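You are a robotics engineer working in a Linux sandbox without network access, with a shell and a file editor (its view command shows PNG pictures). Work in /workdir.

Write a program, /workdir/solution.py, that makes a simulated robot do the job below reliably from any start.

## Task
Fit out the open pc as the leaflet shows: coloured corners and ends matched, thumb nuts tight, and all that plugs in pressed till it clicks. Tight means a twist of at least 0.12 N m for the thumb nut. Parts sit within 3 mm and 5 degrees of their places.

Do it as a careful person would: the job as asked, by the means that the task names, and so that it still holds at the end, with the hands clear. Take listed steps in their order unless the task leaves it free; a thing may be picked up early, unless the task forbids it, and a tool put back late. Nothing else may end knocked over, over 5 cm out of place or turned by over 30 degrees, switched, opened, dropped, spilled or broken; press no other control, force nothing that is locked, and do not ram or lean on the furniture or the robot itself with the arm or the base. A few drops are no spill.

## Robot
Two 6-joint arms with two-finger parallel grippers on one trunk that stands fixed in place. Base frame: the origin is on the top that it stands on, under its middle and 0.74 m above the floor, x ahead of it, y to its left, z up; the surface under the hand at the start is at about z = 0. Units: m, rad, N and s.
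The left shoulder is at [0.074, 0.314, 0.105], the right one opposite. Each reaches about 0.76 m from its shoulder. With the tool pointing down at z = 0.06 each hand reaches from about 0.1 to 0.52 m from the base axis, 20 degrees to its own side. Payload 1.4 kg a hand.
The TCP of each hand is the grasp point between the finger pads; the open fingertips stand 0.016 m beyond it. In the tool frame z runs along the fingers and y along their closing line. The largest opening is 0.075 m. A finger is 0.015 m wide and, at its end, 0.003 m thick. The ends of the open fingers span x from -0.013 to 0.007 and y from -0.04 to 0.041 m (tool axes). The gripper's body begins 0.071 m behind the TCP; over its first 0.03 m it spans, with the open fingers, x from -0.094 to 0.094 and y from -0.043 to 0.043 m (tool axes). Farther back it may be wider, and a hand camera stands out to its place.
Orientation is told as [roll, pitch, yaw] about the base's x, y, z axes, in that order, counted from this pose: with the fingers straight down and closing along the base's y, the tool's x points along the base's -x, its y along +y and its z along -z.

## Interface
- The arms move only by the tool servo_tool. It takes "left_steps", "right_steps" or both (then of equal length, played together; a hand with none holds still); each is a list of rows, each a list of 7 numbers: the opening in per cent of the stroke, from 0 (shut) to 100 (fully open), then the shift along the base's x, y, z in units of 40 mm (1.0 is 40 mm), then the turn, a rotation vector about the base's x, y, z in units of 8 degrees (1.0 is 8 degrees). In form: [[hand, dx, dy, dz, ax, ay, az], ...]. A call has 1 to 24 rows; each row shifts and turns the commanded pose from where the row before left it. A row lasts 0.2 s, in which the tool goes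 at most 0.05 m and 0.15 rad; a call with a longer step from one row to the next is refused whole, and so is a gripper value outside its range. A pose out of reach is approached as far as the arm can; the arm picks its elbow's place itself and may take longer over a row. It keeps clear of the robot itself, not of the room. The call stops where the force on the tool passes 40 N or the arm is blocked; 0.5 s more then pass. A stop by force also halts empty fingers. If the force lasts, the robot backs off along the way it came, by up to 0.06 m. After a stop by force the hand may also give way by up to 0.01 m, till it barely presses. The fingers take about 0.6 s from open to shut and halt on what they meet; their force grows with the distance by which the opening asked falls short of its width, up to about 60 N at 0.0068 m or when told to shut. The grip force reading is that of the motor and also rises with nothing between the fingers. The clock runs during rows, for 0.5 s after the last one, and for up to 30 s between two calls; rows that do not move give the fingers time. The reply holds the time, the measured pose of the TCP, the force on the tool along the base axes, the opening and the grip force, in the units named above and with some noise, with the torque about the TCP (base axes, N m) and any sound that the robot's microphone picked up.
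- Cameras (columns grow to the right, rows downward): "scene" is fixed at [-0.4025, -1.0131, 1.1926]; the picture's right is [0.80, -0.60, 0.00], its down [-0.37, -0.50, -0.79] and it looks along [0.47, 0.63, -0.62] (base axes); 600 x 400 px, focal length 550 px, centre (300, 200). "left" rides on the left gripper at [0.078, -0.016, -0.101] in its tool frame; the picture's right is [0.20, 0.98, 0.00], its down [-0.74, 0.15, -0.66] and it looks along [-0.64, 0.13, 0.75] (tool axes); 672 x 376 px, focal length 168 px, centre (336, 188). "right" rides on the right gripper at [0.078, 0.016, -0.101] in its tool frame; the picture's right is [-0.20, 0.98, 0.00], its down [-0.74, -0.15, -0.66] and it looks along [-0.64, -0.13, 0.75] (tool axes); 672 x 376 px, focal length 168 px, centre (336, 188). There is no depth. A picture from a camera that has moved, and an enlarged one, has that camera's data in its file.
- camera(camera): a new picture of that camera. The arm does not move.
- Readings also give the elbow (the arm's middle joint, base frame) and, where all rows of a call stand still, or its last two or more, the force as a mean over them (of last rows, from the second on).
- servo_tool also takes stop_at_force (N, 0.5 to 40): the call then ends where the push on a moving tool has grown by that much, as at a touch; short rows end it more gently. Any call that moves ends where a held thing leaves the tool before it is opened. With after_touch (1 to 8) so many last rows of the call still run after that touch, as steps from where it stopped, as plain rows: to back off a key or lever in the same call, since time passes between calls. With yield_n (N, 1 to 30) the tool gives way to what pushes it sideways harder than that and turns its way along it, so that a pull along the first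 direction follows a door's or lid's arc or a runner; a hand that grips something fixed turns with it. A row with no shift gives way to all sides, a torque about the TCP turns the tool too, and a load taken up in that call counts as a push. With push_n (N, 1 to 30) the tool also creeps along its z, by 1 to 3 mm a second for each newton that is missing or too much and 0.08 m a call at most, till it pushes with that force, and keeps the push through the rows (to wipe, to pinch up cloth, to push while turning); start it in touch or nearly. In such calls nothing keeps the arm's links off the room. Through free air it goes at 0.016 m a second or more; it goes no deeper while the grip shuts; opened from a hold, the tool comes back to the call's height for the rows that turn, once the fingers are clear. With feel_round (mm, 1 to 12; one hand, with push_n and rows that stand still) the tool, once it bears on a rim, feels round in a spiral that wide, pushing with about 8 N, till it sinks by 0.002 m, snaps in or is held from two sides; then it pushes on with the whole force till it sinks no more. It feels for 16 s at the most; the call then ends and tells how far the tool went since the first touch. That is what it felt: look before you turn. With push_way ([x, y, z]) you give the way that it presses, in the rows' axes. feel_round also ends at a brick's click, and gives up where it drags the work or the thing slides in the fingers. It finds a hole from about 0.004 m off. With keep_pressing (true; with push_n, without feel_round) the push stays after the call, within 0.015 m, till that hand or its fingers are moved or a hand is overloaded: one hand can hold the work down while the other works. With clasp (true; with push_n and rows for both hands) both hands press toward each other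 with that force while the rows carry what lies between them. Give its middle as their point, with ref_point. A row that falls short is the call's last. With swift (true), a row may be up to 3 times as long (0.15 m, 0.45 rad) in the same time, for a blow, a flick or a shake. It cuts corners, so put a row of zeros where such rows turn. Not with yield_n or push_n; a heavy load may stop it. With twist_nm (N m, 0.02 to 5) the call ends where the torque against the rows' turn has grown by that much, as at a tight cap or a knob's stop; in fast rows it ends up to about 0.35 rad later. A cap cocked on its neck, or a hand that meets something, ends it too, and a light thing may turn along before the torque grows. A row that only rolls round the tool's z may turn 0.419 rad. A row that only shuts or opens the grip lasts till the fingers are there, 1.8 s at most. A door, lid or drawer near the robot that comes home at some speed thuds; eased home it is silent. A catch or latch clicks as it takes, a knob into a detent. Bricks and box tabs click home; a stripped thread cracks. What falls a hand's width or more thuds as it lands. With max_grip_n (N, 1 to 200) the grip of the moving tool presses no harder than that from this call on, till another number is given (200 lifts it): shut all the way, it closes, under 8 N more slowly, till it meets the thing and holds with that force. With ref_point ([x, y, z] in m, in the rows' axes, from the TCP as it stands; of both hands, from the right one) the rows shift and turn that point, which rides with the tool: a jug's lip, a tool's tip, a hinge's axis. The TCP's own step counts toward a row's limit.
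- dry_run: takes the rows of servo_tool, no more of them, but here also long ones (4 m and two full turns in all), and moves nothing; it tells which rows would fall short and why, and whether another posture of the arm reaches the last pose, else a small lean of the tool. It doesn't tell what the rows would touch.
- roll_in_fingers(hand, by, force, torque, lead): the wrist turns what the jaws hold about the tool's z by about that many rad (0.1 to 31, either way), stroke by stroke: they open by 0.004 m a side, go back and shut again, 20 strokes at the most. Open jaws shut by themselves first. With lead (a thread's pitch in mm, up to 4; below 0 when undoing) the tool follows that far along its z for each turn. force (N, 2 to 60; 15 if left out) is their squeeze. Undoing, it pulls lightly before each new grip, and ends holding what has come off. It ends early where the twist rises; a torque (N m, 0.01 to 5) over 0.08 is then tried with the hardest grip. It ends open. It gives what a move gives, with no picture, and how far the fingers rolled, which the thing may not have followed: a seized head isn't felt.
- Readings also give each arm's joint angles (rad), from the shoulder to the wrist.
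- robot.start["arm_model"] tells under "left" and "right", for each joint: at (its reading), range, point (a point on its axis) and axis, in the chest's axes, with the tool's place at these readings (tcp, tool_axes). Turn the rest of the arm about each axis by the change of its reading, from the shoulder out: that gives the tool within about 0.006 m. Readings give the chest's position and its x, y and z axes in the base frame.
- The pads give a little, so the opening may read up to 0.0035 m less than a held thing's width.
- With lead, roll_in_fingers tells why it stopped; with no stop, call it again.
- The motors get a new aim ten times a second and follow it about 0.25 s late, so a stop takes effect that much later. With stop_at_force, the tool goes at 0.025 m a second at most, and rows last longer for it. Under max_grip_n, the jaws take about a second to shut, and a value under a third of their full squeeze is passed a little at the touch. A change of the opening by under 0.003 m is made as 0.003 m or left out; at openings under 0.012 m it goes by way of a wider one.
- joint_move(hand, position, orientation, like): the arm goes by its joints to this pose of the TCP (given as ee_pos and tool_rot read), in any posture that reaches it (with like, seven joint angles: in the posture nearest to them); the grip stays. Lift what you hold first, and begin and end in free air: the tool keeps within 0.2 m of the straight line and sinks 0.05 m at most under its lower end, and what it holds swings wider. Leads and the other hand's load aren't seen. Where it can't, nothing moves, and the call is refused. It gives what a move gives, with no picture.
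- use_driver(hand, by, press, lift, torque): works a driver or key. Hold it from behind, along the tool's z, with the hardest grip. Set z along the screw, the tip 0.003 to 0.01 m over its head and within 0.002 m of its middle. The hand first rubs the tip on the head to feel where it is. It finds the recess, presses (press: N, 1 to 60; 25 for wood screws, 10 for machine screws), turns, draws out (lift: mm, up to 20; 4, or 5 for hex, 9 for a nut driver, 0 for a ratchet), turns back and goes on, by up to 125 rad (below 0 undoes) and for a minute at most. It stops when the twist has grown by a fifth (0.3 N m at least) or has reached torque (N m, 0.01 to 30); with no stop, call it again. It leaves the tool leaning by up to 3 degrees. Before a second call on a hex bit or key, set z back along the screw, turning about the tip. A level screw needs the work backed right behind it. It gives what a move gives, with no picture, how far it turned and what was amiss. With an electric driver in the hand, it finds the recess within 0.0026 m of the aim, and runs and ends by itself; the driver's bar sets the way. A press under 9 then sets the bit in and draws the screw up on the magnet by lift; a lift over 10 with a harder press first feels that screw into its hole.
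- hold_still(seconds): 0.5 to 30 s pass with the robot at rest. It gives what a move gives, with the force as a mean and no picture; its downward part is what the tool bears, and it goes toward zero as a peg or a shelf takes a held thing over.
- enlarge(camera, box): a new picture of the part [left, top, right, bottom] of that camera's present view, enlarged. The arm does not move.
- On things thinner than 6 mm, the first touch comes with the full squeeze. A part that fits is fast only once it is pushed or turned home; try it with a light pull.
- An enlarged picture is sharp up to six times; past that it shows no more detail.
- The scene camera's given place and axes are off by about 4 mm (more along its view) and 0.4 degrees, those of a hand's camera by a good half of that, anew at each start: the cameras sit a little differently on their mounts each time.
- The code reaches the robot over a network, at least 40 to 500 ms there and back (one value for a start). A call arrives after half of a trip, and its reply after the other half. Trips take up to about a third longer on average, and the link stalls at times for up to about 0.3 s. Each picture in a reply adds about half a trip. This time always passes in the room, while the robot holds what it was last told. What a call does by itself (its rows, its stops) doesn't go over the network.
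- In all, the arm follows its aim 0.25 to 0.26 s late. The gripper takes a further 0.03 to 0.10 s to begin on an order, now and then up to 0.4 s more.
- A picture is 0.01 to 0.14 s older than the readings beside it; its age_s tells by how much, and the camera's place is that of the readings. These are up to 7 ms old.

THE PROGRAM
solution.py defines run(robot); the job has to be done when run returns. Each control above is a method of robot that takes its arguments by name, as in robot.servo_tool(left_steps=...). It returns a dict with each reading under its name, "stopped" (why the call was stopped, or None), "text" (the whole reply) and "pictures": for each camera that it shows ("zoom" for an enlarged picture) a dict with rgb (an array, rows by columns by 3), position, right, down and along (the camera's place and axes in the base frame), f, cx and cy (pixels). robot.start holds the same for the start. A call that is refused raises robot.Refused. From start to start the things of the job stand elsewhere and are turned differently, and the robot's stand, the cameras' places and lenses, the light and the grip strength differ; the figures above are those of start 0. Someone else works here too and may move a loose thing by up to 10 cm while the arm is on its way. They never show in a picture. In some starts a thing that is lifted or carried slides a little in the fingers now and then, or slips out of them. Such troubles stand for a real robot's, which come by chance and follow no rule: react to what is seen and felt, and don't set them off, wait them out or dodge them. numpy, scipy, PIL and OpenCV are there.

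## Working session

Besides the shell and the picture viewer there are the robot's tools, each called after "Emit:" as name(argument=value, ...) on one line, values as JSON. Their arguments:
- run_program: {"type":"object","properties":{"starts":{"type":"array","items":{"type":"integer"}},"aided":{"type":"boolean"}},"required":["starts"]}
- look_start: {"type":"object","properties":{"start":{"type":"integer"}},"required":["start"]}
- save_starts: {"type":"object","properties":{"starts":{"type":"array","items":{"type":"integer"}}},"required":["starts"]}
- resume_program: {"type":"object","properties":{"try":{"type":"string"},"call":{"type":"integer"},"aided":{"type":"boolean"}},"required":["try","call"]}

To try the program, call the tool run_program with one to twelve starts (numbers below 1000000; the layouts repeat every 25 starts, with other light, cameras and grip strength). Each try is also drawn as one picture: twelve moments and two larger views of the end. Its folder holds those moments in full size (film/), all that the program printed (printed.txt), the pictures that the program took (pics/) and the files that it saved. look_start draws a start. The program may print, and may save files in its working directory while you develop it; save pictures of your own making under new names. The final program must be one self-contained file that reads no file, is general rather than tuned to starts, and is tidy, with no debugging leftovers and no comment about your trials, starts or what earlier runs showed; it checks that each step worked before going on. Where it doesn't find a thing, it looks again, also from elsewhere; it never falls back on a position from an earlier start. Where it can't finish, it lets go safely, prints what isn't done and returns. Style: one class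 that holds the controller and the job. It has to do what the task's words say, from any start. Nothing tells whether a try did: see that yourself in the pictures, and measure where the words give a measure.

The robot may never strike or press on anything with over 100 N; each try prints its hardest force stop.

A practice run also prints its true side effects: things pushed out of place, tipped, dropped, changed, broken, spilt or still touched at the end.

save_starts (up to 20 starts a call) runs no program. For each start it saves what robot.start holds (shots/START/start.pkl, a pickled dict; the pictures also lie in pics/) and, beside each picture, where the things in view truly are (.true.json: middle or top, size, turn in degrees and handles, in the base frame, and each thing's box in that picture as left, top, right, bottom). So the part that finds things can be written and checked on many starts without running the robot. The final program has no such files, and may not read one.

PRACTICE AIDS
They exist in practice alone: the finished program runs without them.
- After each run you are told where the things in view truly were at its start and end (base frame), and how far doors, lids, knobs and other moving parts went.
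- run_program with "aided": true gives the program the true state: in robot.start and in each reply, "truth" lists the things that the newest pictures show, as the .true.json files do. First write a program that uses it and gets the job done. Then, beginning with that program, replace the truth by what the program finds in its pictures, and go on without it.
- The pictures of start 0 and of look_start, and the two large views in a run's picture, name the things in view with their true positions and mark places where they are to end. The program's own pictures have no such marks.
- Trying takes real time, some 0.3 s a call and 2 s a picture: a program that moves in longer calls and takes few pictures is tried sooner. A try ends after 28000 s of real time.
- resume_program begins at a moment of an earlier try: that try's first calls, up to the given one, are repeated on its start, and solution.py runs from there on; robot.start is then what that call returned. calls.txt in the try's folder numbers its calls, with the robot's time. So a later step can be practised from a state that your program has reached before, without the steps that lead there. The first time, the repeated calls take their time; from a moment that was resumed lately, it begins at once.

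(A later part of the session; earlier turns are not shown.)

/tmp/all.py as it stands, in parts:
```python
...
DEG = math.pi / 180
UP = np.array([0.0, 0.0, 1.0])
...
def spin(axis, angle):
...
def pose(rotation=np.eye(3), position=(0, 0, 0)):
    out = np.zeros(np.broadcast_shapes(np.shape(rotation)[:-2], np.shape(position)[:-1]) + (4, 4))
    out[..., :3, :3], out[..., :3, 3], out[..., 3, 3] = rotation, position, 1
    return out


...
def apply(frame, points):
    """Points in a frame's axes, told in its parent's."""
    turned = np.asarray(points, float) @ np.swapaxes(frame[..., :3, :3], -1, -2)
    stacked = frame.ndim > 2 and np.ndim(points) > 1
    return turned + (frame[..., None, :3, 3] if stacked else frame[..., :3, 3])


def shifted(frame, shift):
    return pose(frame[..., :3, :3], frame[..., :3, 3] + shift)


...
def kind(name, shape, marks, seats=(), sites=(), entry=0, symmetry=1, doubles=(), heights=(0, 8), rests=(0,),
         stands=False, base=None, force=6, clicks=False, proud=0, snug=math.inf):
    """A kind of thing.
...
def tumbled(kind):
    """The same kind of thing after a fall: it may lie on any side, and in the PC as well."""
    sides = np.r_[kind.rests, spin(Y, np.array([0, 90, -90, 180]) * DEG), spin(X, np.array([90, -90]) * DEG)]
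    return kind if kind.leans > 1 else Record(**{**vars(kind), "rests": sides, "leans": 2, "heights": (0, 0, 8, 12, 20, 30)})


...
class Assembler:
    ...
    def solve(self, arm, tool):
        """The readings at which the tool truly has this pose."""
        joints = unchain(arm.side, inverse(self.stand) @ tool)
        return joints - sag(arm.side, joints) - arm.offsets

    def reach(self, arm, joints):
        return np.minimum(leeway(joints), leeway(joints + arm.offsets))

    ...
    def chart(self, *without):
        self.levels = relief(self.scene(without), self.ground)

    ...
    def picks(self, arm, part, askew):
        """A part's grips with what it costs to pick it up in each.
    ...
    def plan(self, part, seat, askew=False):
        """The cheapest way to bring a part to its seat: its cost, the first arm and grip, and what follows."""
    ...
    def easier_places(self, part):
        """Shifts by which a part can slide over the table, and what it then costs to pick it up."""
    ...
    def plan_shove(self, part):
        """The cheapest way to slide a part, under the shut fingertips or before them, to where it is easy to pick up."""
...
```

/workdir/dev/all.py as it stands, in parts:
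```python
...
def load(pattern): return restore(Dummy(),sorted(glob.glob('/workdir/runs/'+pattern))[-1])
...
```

View /workdir/runs/059_start93/film.png

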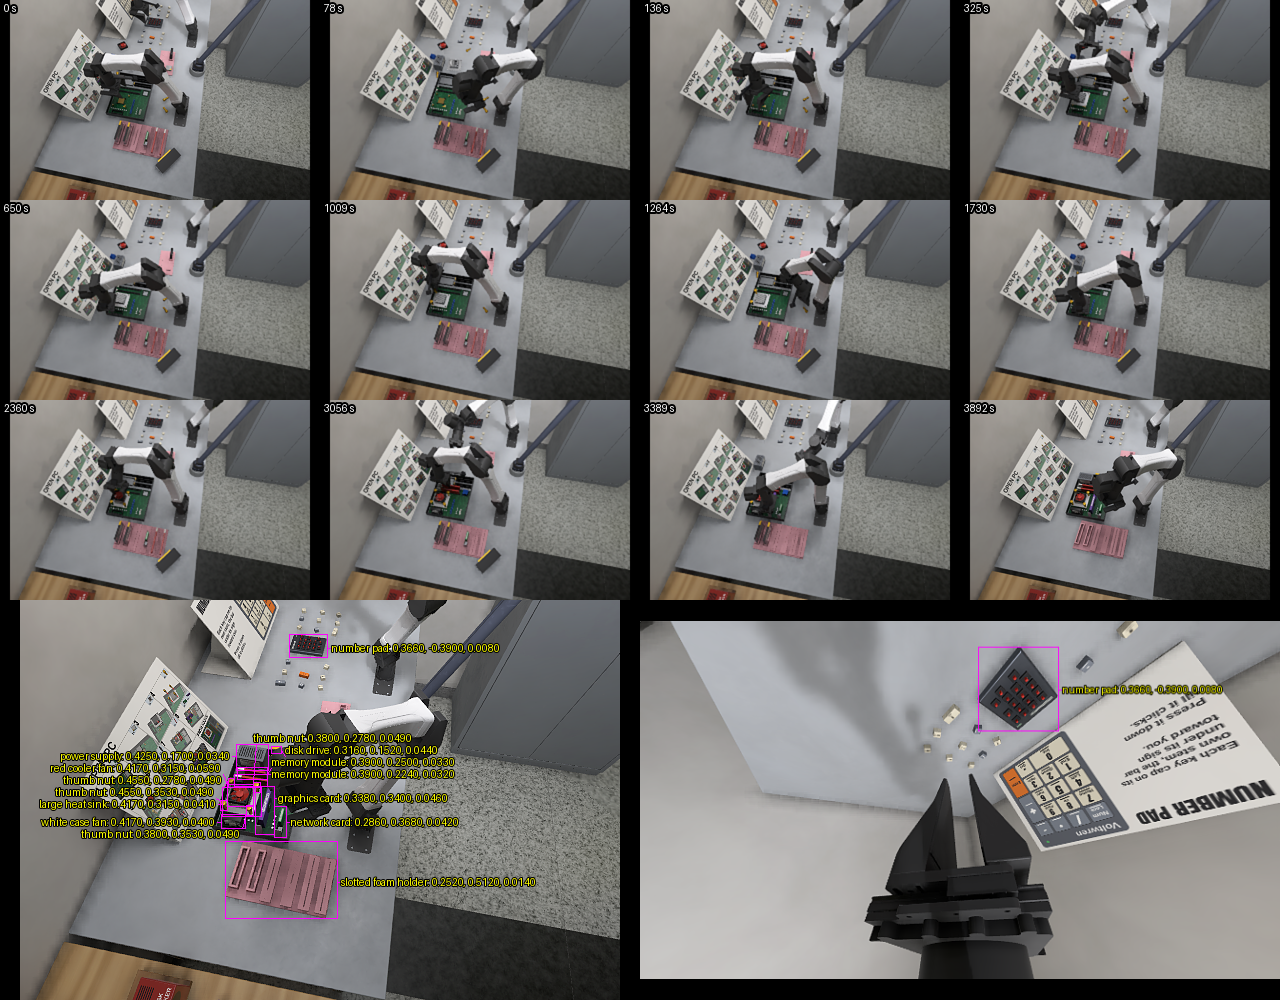

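```bash
cd /workdir && cat runs/059_start93/pics/988_zoom.json | cut -c1-600; grep -n "def case_fan_shape" -A12 src/c_models.py | cut -c1-150; ls runs/059_start93/pics | grep png | sort -n | tail -5; head -3 runs/059_start93/calls.txt; grep -c . runs/059_start93/calls.txt; grep -v "s \(servo_tool\|joint_move\|enlarge\)$" runs/059_start93/calls.txt | head
```

```text
{"position": [0.4194, -0.0385, 0.0962], "right": [0.629, 0.7702, -0.1057], "down": [0.1721, -0.0054, 0.9851], "along": [0.758, -0.6378, -0.136], "f": 652.9, "cx": 305.6, "cy": 406.6, "age_s": 0.051}
97:def case_fan_shape():
98-    return body(box("black", (-28, 28), (-7.5, 7.5), (0, 56)) + rod("any", 0, 28, [(-7.55, 26), (7.55, 26)], 32, Y)
99-                + rod("white", 0, 28, [(-7.6, 11), (7.6, 11)], 24, Y))
100-
101-
102-def small_sink_shape():
103-    solids = box("blue", (-15, 15), (-15, 15), (0, 3))
104-    for k in range(7):
105-        solids += box("blue", (-15, 15), span(-13.8 + 4.6 * k, 1.2), (3, 20))
106-    return body(solids)
107-
108-
109-def memory_shape():
1743_zoom.png
1756_zoom.png
1757_zoom.png
1764_zoom.png
1765_zoom.png
1 4.1 s servo_tool
2 5.0 s joint_move
3 6.7 s hold_still
1694
3 6.7 s hold_still
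4 6.9 s camera
7 11.5 s hold_still
8 11.6 s camera
```

```bash
cd /workdir && cat > /tmp/ver.py <<'E'
import glob,json,numpy as np,cv2,os,sys
Y={87:.216,88:.115,89:.415,90:.116,91:.416,92:-.085,93:.315,94:.116,95:.216,96:.015,97:.215}
def pics(s):
    F=sorted(glob.glob(f'runs/059_start{s}/pics/*_zoom.json'),key=lambda f:int(os.path.basename(f).split('_')[0]))
    return [(int(os.path.basename(f).split('_')[0]),f[:-4]+'png',json.load(open(f))) for f in F]
def proj(c,p):
    d=np.array(p)-c['position']; z=d@c['along']; return np.array([c['cx']+c['f']*(d@c['right'])/z,c['cy']+c['f']*(d@c['down'])/z]),z
def top(f,c,mid,half,px):
    """picture warped to a view from above (x up, y left) on the plane z=mid[2]"""
    C=[(1,1),(1,-1),(-1,-1),(-1,1)]; P=np.float32([proj(c,np.array(mid)+[a*half,b*half,0])[0] for a,b in C])
    H=cv2.getPerspectiveTransform(P,np.float32([[0,0],[px,0],[px,px],[0,px]]))
    im=cv2.warpPerspective(cv2.imread(f),H,(px,px)); return (255*(im/255.)**.75).astype(np.uint8)
def inside(c,p,m=25):
    q,z=proj(c,p); return z>.03 and m<q[0]<672-m and m<q[1]<376-m
def grid(ims,cols,name='/tmp/b.png'):
    while len(ims)%cols: ims.append(0*ims[0])
    cv2.imwrite(name,np.vstack([np.hstack(ims[i:i+cols]) for i in range(0,len(ims),cols)]))
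def lab(im,t): cv2.putText(im,t,(3,14),0,.5,(0,255,255),1); return im
if __name__=='__main__':
  ims=[]
  for s in (93,95):
    P=pics(s); p=[.289,Y[s]-.078,.03]
    S=[x for x in P[len(P)*2//3:] if inside(x[2],p)]
    for n,f,c in [S[int(k)] for k in np.linspace(len(S)*.3,len(S)-1,6)]:
        q,z=proj(c,p); im=cv2.imread(f); r=int(c['f']*.05/z); im=cv2.getRectSubPix(im,(2*r,2*r),tuple(map(float,q)))
        ims.append(lab(np.ascontiguousarray(cv2.resize(im,(260,260))[::-1,::-1]),f'{s} {n}'))
  grid(ims,6)
E
python3 /tmp/ver.py
```

```text
(no output)
```

View /tmp/b.png

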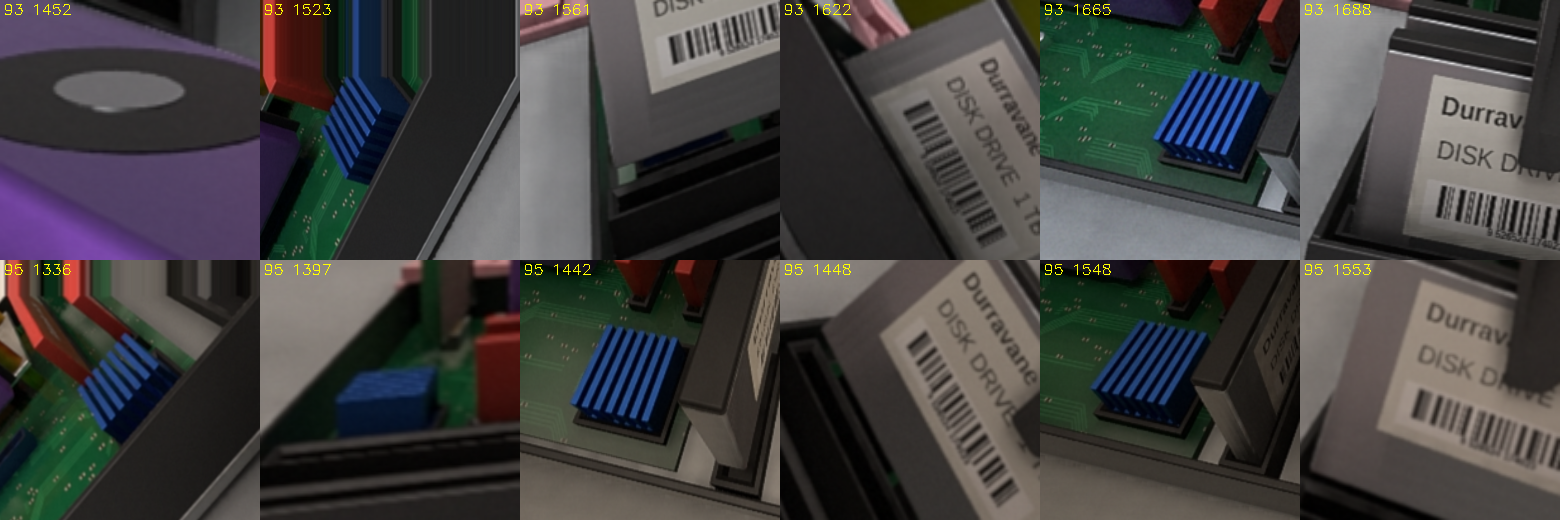

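```bash
cd /workdir && cat > /tmp/ver2.py <<'E'
exec(open('/tmp/ver.py').read().split("if __name__")[0])
SINK={87:(.106,.085),88:(.412,-.156),89:(.122,.136),90:(.432,-.216),91:(.428,.149),92:(.402,-.383),93:(.411,.034),94:(.418,-.194),95:(.432,-.041),96:(.399,-.24),97:(.427,-.069)}
ims=[]
for s in Y:
    P=pics(s); sock=[.417,Y[s],.023]
    cen=lambda c,p,r: proj(c,p)[1]>.03 and np.linalg.norm(proj(c,p)[0]-[336,188])<r
    at=[cen(c,sock,90) for n,f,c in P]
    # first run of at least four pictures in a row that are aimed at the socket, in pairs of neighbours
    pairs=[i for i in range(1,len(P)) if at[i] and at[i-1] and P[i][0]-P[i-1][0]==1 and P[i][0]>55]
    first=pairs[0]; runs=[]; i=first
    end=next(j for j in range(first+4,len(P)) if not at[j] and cen(P[j][2],[*SINK[s],.018],170))
    j=max(k for k in pairs if k<end)
    for n,f,c in P[j-1:j+1]: ims.append(lab(top(f,c,sock,.042,250),f'{s} {n}'))
grid(ims,6)
E
python3 /tmp/ver2.py
```

```text
(no output)
```

View /tmp/b.png

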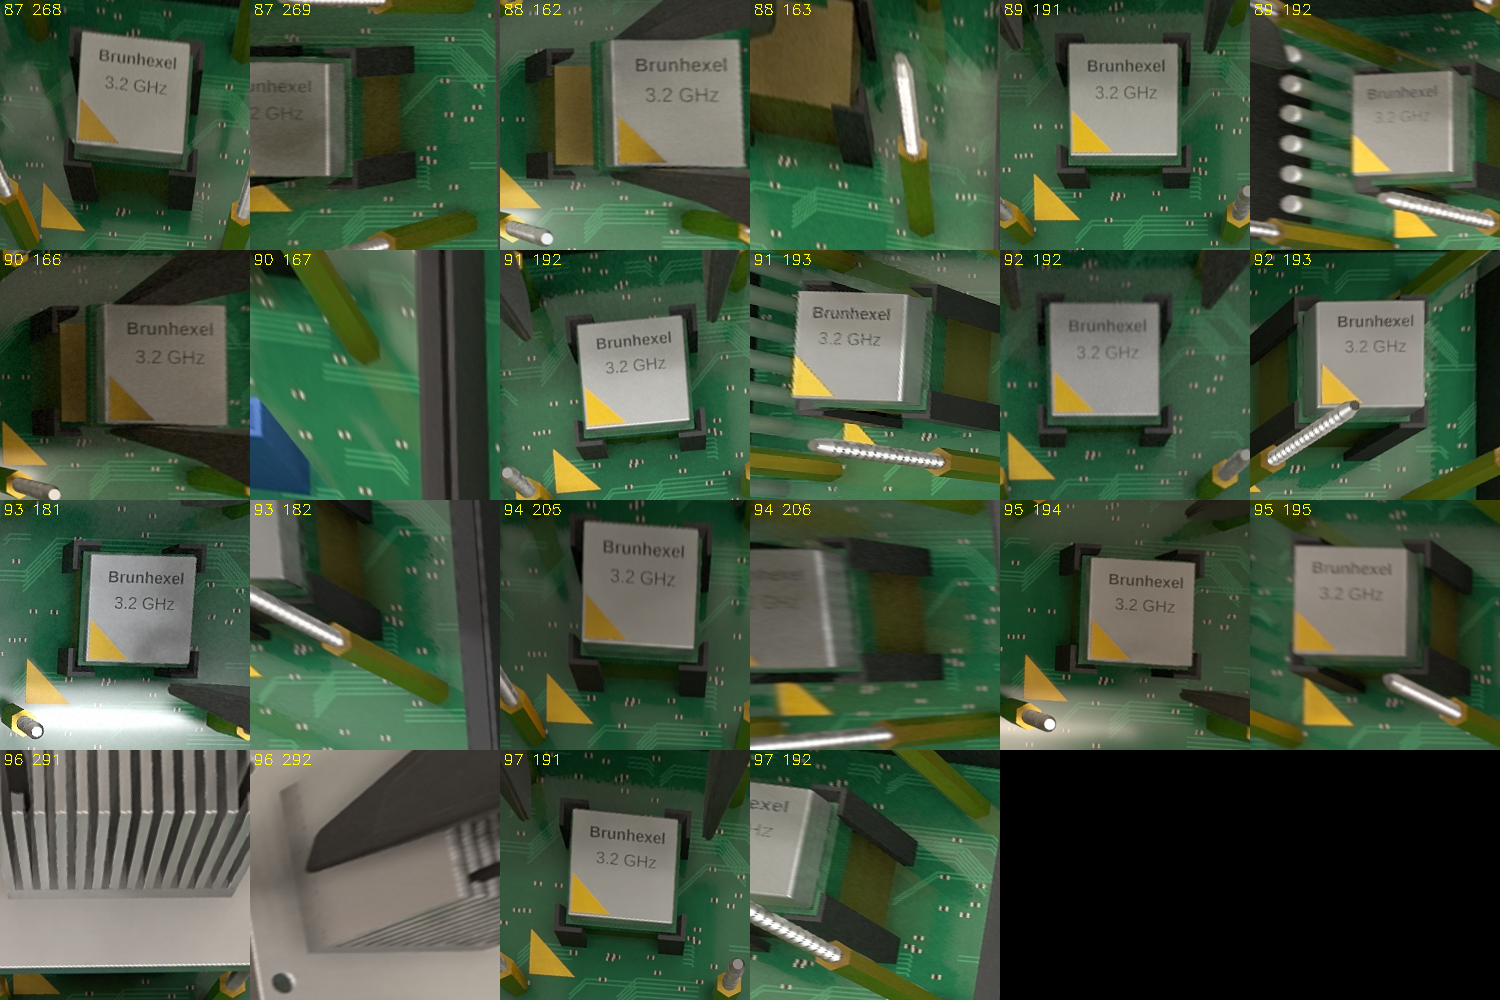

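```bash
cd /workdir && cat > /tmp/ver3.py <<'E'
exec(open('/tmp/ver.py').read().split("if __name__")[0])
ims=[]
for s,lo,hi in((88,165,215),(90,168,215),(96,170,260)):
    sock=[.417,Y[s],.023]; P=[x for x in pics(s) if lo<x[0]<hi and inside(x[2],sock,60) and x[2]['along'][2]<-.55]
    for n,f,c in P[:8][-6:]: ims.append(lab(top(f,c,sock,.042,220),f'{s} {n}'))
    while len(ims)%6: ims.append(0*ims[0])
# case fan seen from both faces
for s in (93,94):
  for side in (1,-1):
    p=np.array([.417,Y[s]+.078,.045]); P=[x for x in pics(s) if x[0]>800 and inside(x[2],p,70) and side*(x[2]['position'][1]-p[1])/np.linalg.norm(x[2]['position']-p)>.3]
    for n,f,c in ([P[int(k)] for k in np.linspace(0,len(P)-1,3)] if P else []):
        q,z=proj(c,p); im=cv2.imread(f); r=int(c['f']*.05/z); im=cv2.getRectSubPix(im,(2*r,2*r),tuple(map(float,q)))
        ims.append(lab(np.ascontiguousarray(np.uint8(255*(cv2.resize(im,(220,220))[::-1,::-1]/255.)**.7)),f'{s} {n} {side}'))
grid(ims,6)
E
python3 /tmp/ver3.py; ls dev/*.png pics | head -40; ls runs | head -5
```

```text
pics:
002_start1
003_start0
004_start0
005_start0
006_start0ls: cannot access 'dev/*.png': No such file or directory
```

View /tmp/b.png

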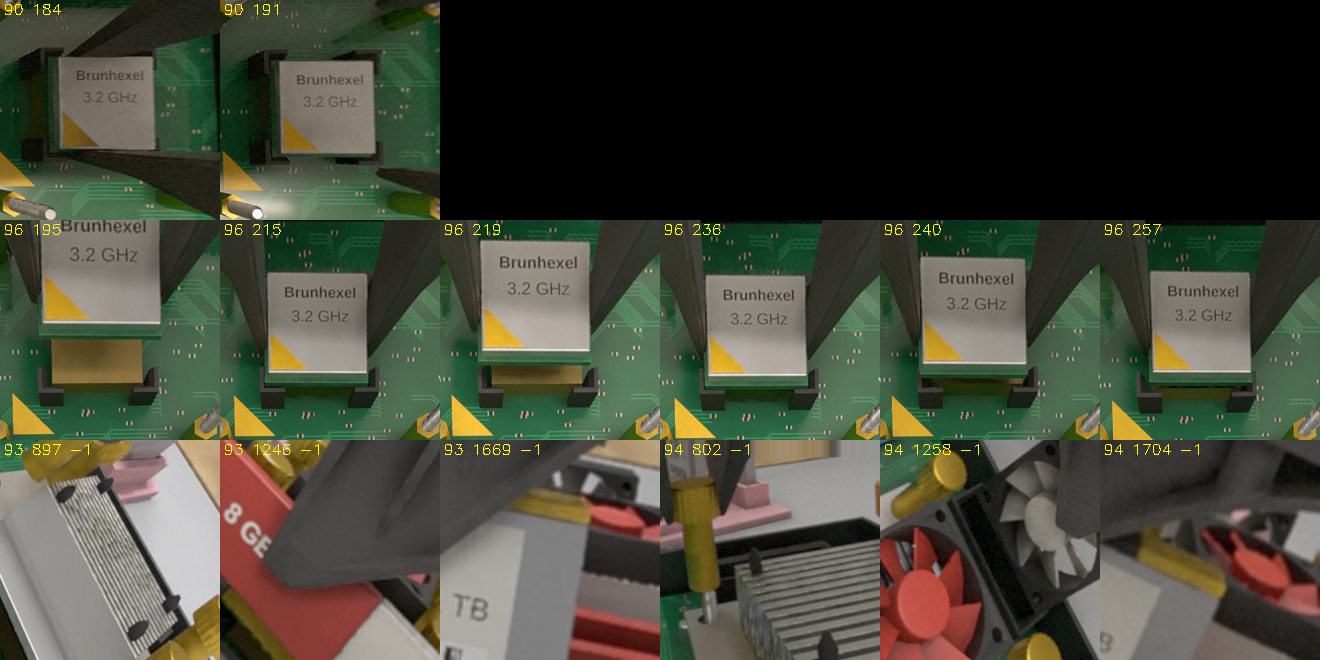

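```bash
cd /workdir && cat > /tmp/ver4.py <<'E'
exec(open('/tmp/ver.py').read().split("if __name__")[0])
ims=[]
for s,lo,hi in((88,165,200),(96,258,275)):
    sock=[.417,Y[s],.023]; P=[x for x in pics(s) if lo<x[0]<hi and x[2]['f']>350 and np.linalg.norm(proj(x[2],sock)[0]-[336,188])<230]
    for n,f,c in P[-3:]: ims.append(lab(top(f,c,sock,.042,240),f'{s} {n}'))
    while len(ims)%3: ims.append(0*ims[0])
for s,p in ((93,(.183,-.08,.036)),(88,(.209,-.278,.036))):
  p=np.array(p)
  for side in (1,-1):
    P=[x for x in pics(s) if x[0]<900 and inside(x[2],p,50) and side*(x[2]['position'][1]-p[1])/np.linalg.norm(x[2]['position']-p)>.3]
    P.sort(key=lambda x:-x[2]['f']/proj(x[2],p)[1]*abs(x[2]['position'][1]-p[1])/np.linalg.norm(x[2]['position']-p))
    for n,f,c in P[:3]:
        q,z=proj(c,p); im=cv2.imread(f); r=int(c['f']*.05/z); im=cv2.getRectSubPix(im,(2*r,2*r),tuple(map(float,q)))
        ims.append(lab(np.ascontiguousarray(np.uint8(255*(cv2.resize(im,(240,240))[::-1,::-1]/255.)**.7)),f'{s} {n} {side}'))
    while len(ims)%3: ims.append(0*ims[0])
p=np.array([.417,Y[93]+.078,.05]); P=[x for x in pics(93) if x[0]>950 and x[2]['f']>300 and np.linalg.norm(proj(x[2],p)[0]-[336,188])<110 and proj(x[2],p)[1]>0]
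print([x[0] for x in P])
for n,f,c in P[:60][-6:]:
    q,z=proj(c,p); im=cv2.imread(f); r=int(c['f']*.06/z); im=cv2.getRectSubPix(im,(2*r,2*r),tuple(map(float,q)))
    ims.append(lab(np.ascontiguousarray(np.uint8(255*(cv2.resize(im,(240,240))[::-1,::-1]/255.)**.7)),f'93 {n}'))
grid(ims,6)
E
python3 /tmp/ver4.py
```

```text
[1008, 1009, 1012, 1013, 1026, 1027, 1152, 1153, 1156, 1157, 1169, 1170, 1177, 1178, 1202, 1221, 1246, 1250, 1299, 1302, 1310, 1452, 1507, 1512, 1523]
```

View /tmp/b.png

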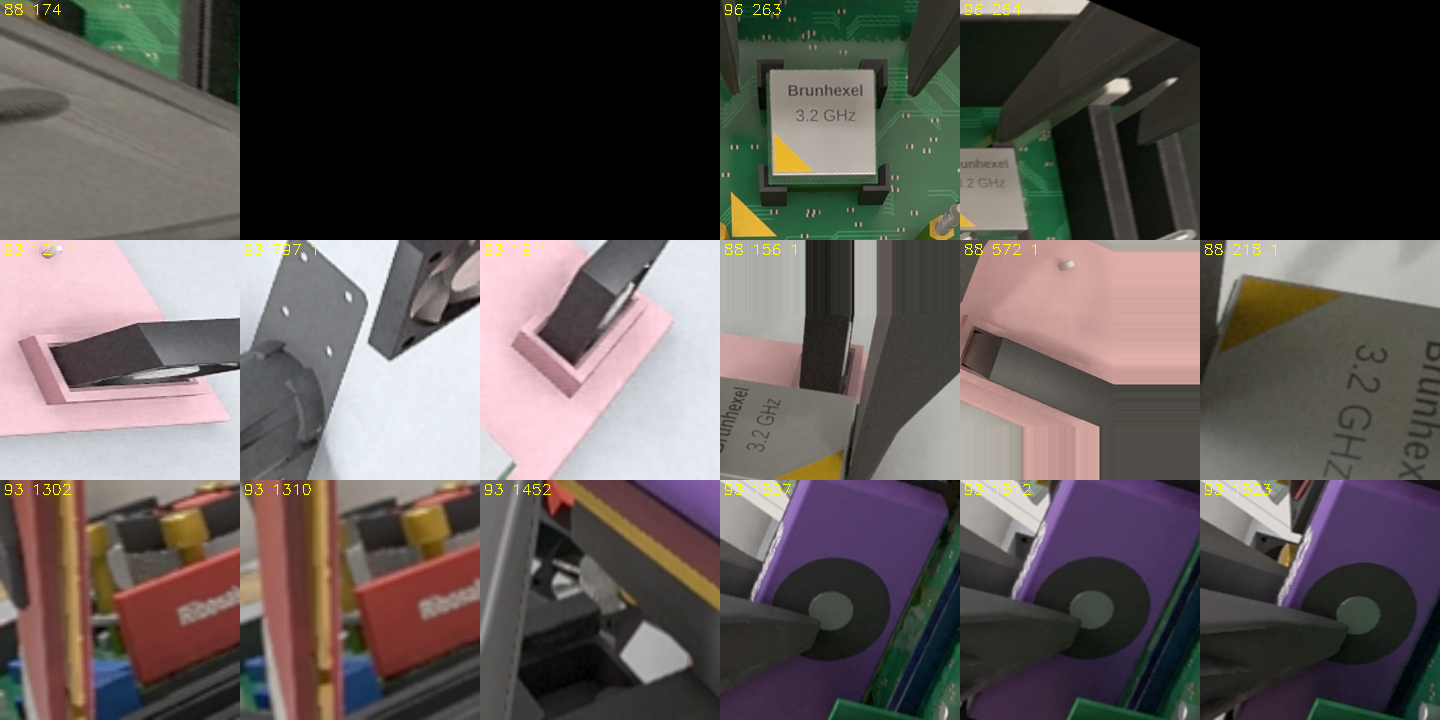

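```bash
cd /workdir && cat > /tmp/ver5.py <<'E'
exec(open('/tmp/ver.py').read().split("if __name__")[0])
ims=[]
s=88; sock=[.417,Y[s],.023]; P=[x for x in pics(s) if 220<x[0]<285 and x[2]['f']>350 and np.linalg.norm(proj(x[2],sock)[0]-[336,188])<130 and x[2]['along'][2]<-.5]
print([x[0] for x in P])
for n,f,c in P[:8]: ims.append(lab(cv2.resize(top(f,c,sock,.042,240),(224,224)),f'{s} {n}'))
while len(ims)<6: ims.append(0*ims[0])
row=np.hstack(ims[:6])
B=[]
for s,ns in((93,(1152,1153,1177,1178)),):
    for n,f,c in pics(s):
        if n in ns: B.append(lab(np.ascontiguousarray(np.uint8(255*(cv2.imread(f)[::-1,::-1]/255.)**.7)),f'{s} {n}'))
cv2.imwrite('/tmp/b.png',np.vstack([row,np.hstack(B[:2]),np.hstack(B[2:])]))
E
python3 /tmp/ver5.py
```

```text
[225, 231, 243, 250]
```

View /tmp/b.png

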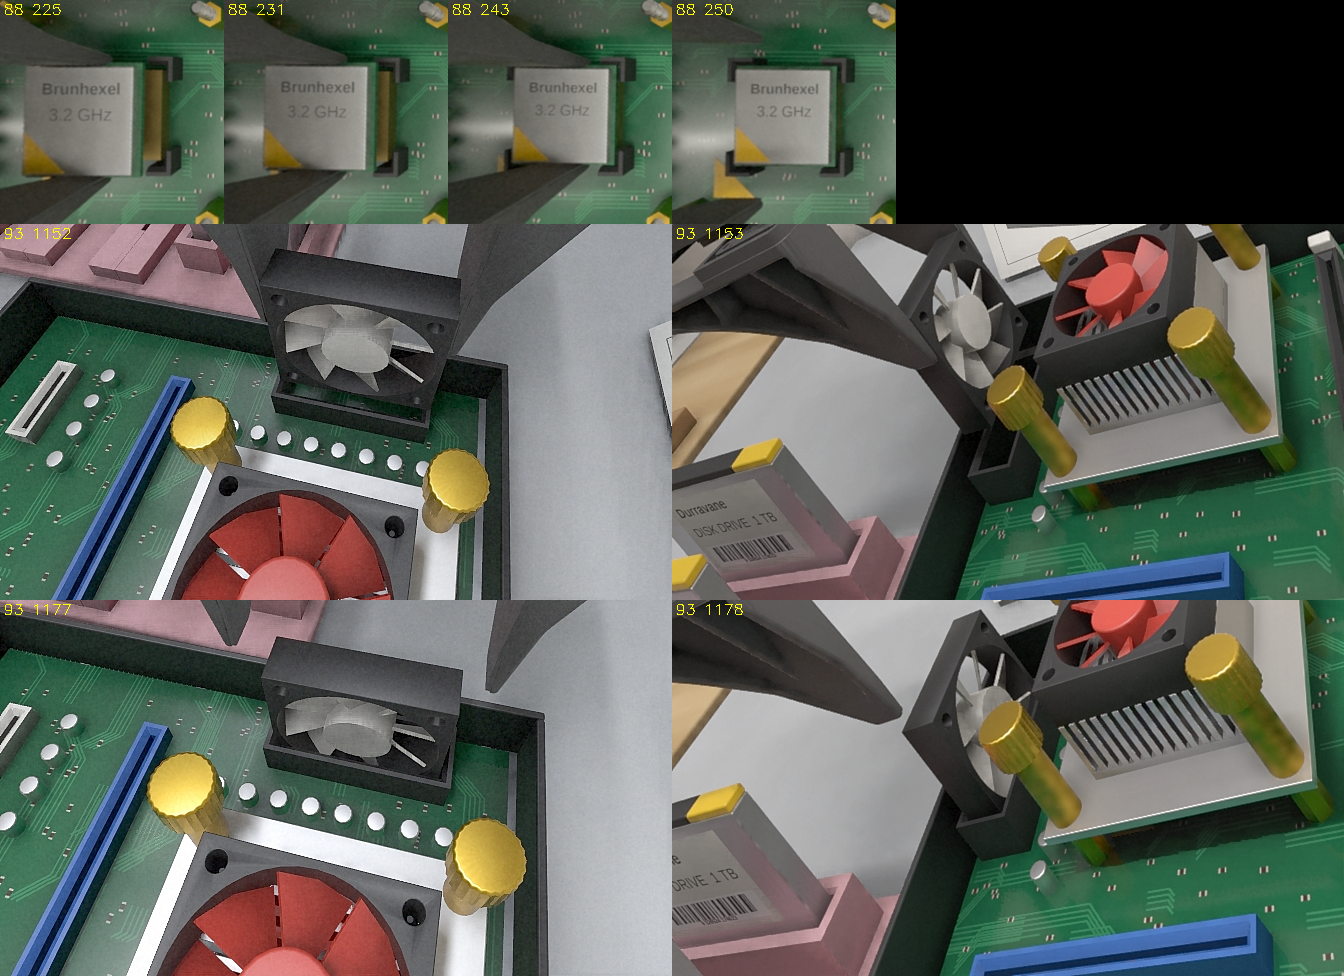

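```bash
cd /workdir; cat > /tmp/ver6.py <<'E'
exec(open('/tmp/ver.py').read().split("if __name__")[0])
p=np.array([.645,.1,.012]); P=[x for x in pics(86) if inside(x[2],p,40)]
print([x[0] for x in P])
ims=[]
for n,f,c in [x for x in P if x[0]>300][:24]:
    q,z=proj(c,p); im=cv2.imread(f); r=int(c['f']*.075/z); im=cv2.getRectSubPix(im,(2*r,2*r),tuple(map(float,q)))
    ims.append(lab(np.ascontiguousarray(np.uint8(255*(cv2.resize(im,(240,240))[::-1,::-1]/255.)**.7)),f'{n}'))
grid(ims,6)
E
python3 /tmp/ver6.py; ls -d runs/*_start{11,36,61} 2>/dev/null
```

```text
[15, 27, 35, 44, 125, 128, 140, 567, 571, 579, 679, 698, 709, 713, 716, 720, 724, 730, 739, 742, 746, 751, 755, 757, 759, 761, 763, 774, 776, 782, 787, 790, 792, 805, 809, 812, 815, 821, 824, 826, 828, 830, 833, 835, 838, 846, 849, 852, 892, 897, 904, 919, 922, 928, 931, 935, 938, 943, 949, 951, 962, 966, 969, 974, 978, 980, 992, 996, 1001, 1004, 1005, 1008, 1010, 1012, 1018, 1020, 1036, 1046, 1048, 1052, 1056, 1059, 1062, 1066, 1074, 1076, 1081, 1085, 1088, 1090, 1095, 1103, 1107, 1110, 1115, 1118, 1121, 1123, 1130, 1138, 1141, 1146, 1151, 1157, 1160, 1167, 1169, 1172, 1176, 1178, 1181, 1188, 1192, 1195, 1200, 1206, 1209, 1215, 1219, 1222, 1253, 1260, 1268, 1278]
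runs/018_start11
runs/019_start11
runs/020_start11
runs/021_start11
runs/022_start11
runs/023_start11
runs/024_start11
runs/025_start11
runs/026_start11
runs/027_start11
runs/028_start11
runs/029_start11
runs/030_start11
runs/031_start11
runs/033_start11
runs/038_start11
runs/039_start11
runs/042_start36
runs/045_start36
runs/x_start11
```

View /tmp/b.png

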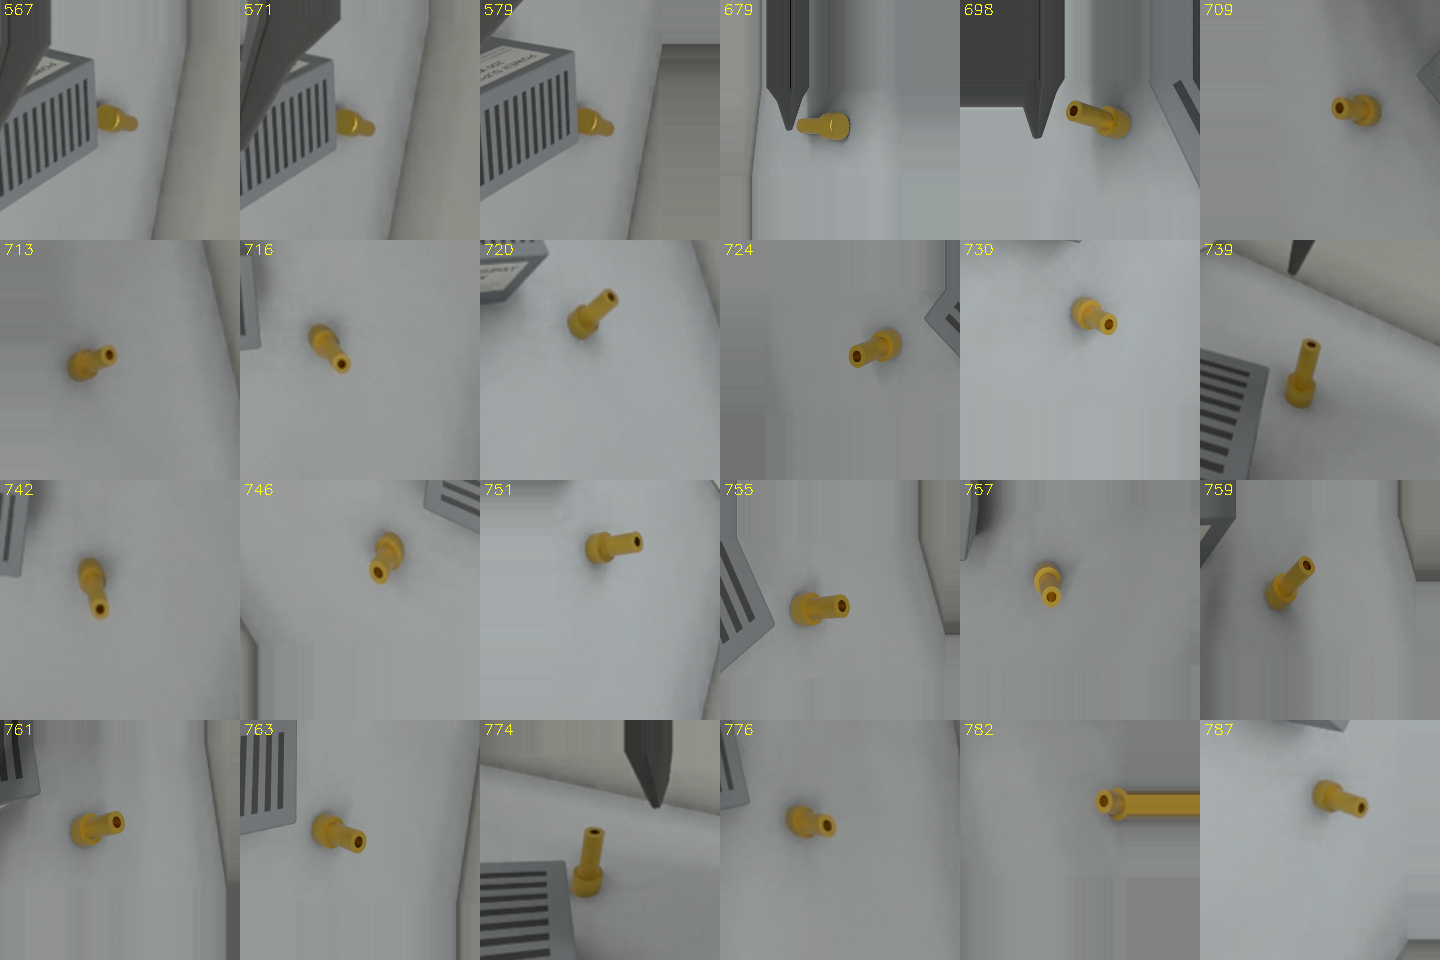

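```bash
cd /workdir && ls runs/045_start36/state* | cut -c1-70 | head; cat > /tmp/k4.py <<'E'
exec(open('/workdir/dev/all.py').read())
a=load('045_start36/state_*after_2_2*'); k=a.kinds[2]; seat=k.seats[3]; a.setbacks=[]
N=[p for p in a.things if p.kind and p.kind.name==k.name]
print([(p.seat is not None,(p.pose[:3,3]*1e3).round()) for p in N])
p=max(N,key=lambda p:p.pose[0,3]); psu=[t for t in a.things if t.kind and t.kind.name=='power supply'][0]
print('psu',apply(psu.pose,psu.shape.middle)*1e3)
off=apply(psu.pose,psu.shape.middle)-[.519,.106,.028]
p.pose=pose(spin(Y,math.pi),np.array([.631,.099,.0385])+off*[1,1,0]); p.seat=None; p.kind=tumbled(p.kind)
print(p.shape.high)
a.plan(p,seat); a.chart(p)
for arm in a.arms:
    G=k.grips; T=p.pose@G.pose; J=a.solve(arm,T); e=np.minimum(a.reach(arm,J),a.reach(arm,a.solve(arm,shifted(T,.02*UP))))
    ok=(e>.03); print(arm.name,len(G),'reach',ok.sum(),'tilts',np.unique(np.round(np.arccos(-T[ok,2,2])/DEG)))
    g=a.picks(arm,p,True); print(np.isfinite(g.cost).sum())
a.plan_shove(p); sh,c=a.easier_places(p); print(sh*1e3,c)
E
python3 /tmp/k4.py 2>&1 | cut -c1-220 | head -70; grep -n "def grips_of" -A32 src/*.py | cut -d- -f2- | cut -c1-150
```

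```text
runs/045_start36/state_0114_after_6_0.pkl
runs/045_start36/state_0212_after_6_1.pkl
runs/045_start36/state_0309_after_7_0.pkl
runs/045_start36/state_0408_after_9_0.pkl
runs/045_start36/state_0459_after_9_1.pkl
Traceback (most recent call last):
  File "/tmp/k4.py", line 2, in <module>
    a=load('045_start36/state_*after_2_2*'); k=a.kinds[2]; seat=k.seats[3]; a.setbacks=[]
  File "<string>", line 5, in load
IndexError: list index out of range
src/e_arm.py:185:def grips_of(shape, sites, turns):
186-    """The ways to hold a part: the tool's pose in the part's axes and the width between the fingers."""
187-    points = skin(shape.solids, 3 * MM)
188-    grips = []
189-    for place in sites:
190-        along = spin(place.axis, np.arange(0, 360, 7.5) * DEG)[..., (place.axis + 1) % 3]
191-        for across in np.outer([1, -1], np.eye(3)[place.axis]):
192-            tools = pose(axes_from(along, across), place.point + along * (place.depth - TIP))
193-            room = np.minimum(*[room_to_hand(apply(inverse(tools), points), place.width + spare)
194-                                for spare in (2 * MM, 2 * SLACK)])
195-            grips += [(tool, place.width, place.cost) for tool in tools[room.min(-1) > 0]]
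196-    return as_grips([(turn @ tool, *rest) for turn in turns for tool, *rest in grips])
197-
198-
199-def as_grips(rows):
200-    """Grips from rows of pose, width and cost; each also gets the pose and the opening in which the fingers close."""
201-    fields = [("pose", float, (4, 4)), ("width", float), ("cost", float),
202-              ("approach", float, (4, 4)), ("opening", float)]
203-    return np.array([(*row, row[0], min(row[1] + 2 * SLACK, STROKE)) for row in rows], fields).view(np.recarray)
204-
205-
206-def fingertips(openings):
207-    """The corners of the fingertips in the tool's axes."""
208-    halves = np.stack(np.broadcast_arrays(0.006, np.divide(openings, 2), 0), -1)
209-    return np.array(SIGNS) @ np.eye(3)[:2] * halves[..., None, :] + TIP * UP
210-
211-
212-def hand_points(side, tools, openings):
213-    hand = hand_skin(side)
214-    return apply(tools, hand.points + hand.opens * np.asarray(openings)[..., None, None])
215-
216-
217-def room_to_trunk(side, joints, opening):
```

```bash
cd /workdir && ls runs/042_start36/state* | cut -c1-70 | head -8; sed -i "s#045_start36/state_\*after_2_2\*#042_start36/state_*stock*#" /tmp/k4.py; python3 /tmp/k4.py 2>&1 | cut -c1-220 | head -70
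```

```text
runs/042_start36/state_0118_stock.pkl
runs/042_start36/state_0158_after_0_0.pkl
runs/042_start36/state_0213_after_1_0.pkl
runs/042_start36/state_0308_after_2_0.pkl
runs/042_start36/state_0314_trouble.pkl
runs/042_start36/state_0334_look.pkl
runs/042_start36/state_0391_trouble.pkl
runs/042_start36/state_0410_look.pkl
[(False, array([166., 141.,   5.])), (False, array([681., 103.,   5.])), (False, array([ 72., 179.,   5.])), (False, array([168., 324.,   5.]))]
psu [520.9 112.2  27.6]
[0. 0. 0.]
[118] plan thumb nut holds [0, 0] ends [0.2 inf] cost inf
[118] plan thumb nut holds [7, 0] ends [0.2 inf] cost inf
left 1840 reach 114 tilts [38. 45. 52. 60. 67. 68. 75. 82. 83. 90. 98.]
25
right 1840 reach 88 tilts [ 60.  67.  68.  75.  82.  83.  90.  98. 105. 112.]
0
[118] shove thumb nut cost inf
[[-14.1  14.2   0. ]
 [ 17.3 -10.    0. ]
 [-16.9 -10.7   0. ]
 [ 13.5  14.7   0. ]
 [  1.3 -30.    0. ]
 [ 39.1   8.6   0. ]
 [ -6.9  39.4   0. ]
 [-39.    8.7   0. ]
 [-35.7 -27.4   0. ]
 [ 41.6 -17.3   0. ]
 [ 25.8  36.8   0. ]
 [ 25.8 -36.9   0. ]
 [-32.1  38.3   0. ]
 [-19.2 -46.2   0. ]
 [  7.1 -54.5   0. ]
 [ 50.6  32.2   0. ]
 [ 70.   -0.1   0. ]
 [ 55.5 -42.7   0. ]
 [-45.  -53.6   0. ]
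 [ 35.  -60.6   0. ]
 [-62.1 -32.3   0. ]
 [-17.4 -78.1   0. ]
 [ 75.2  27.3   0. ]
 [ 13.8 -78.8   0. ]
 [ 56.6  56.5   0. ]
 [ 83.1 -34.5   0. ]
 [ 13.   58.6   0. ]
 [-73.8 -67.5   0. ]] [inf inf 1.2 inf inf inf inf 2.2 1.4 inf inf inf 5.  1.6 4.3 inf inf inf 1.5 inf 2.  1.8 inf inf inf inf inf 1.6]
```

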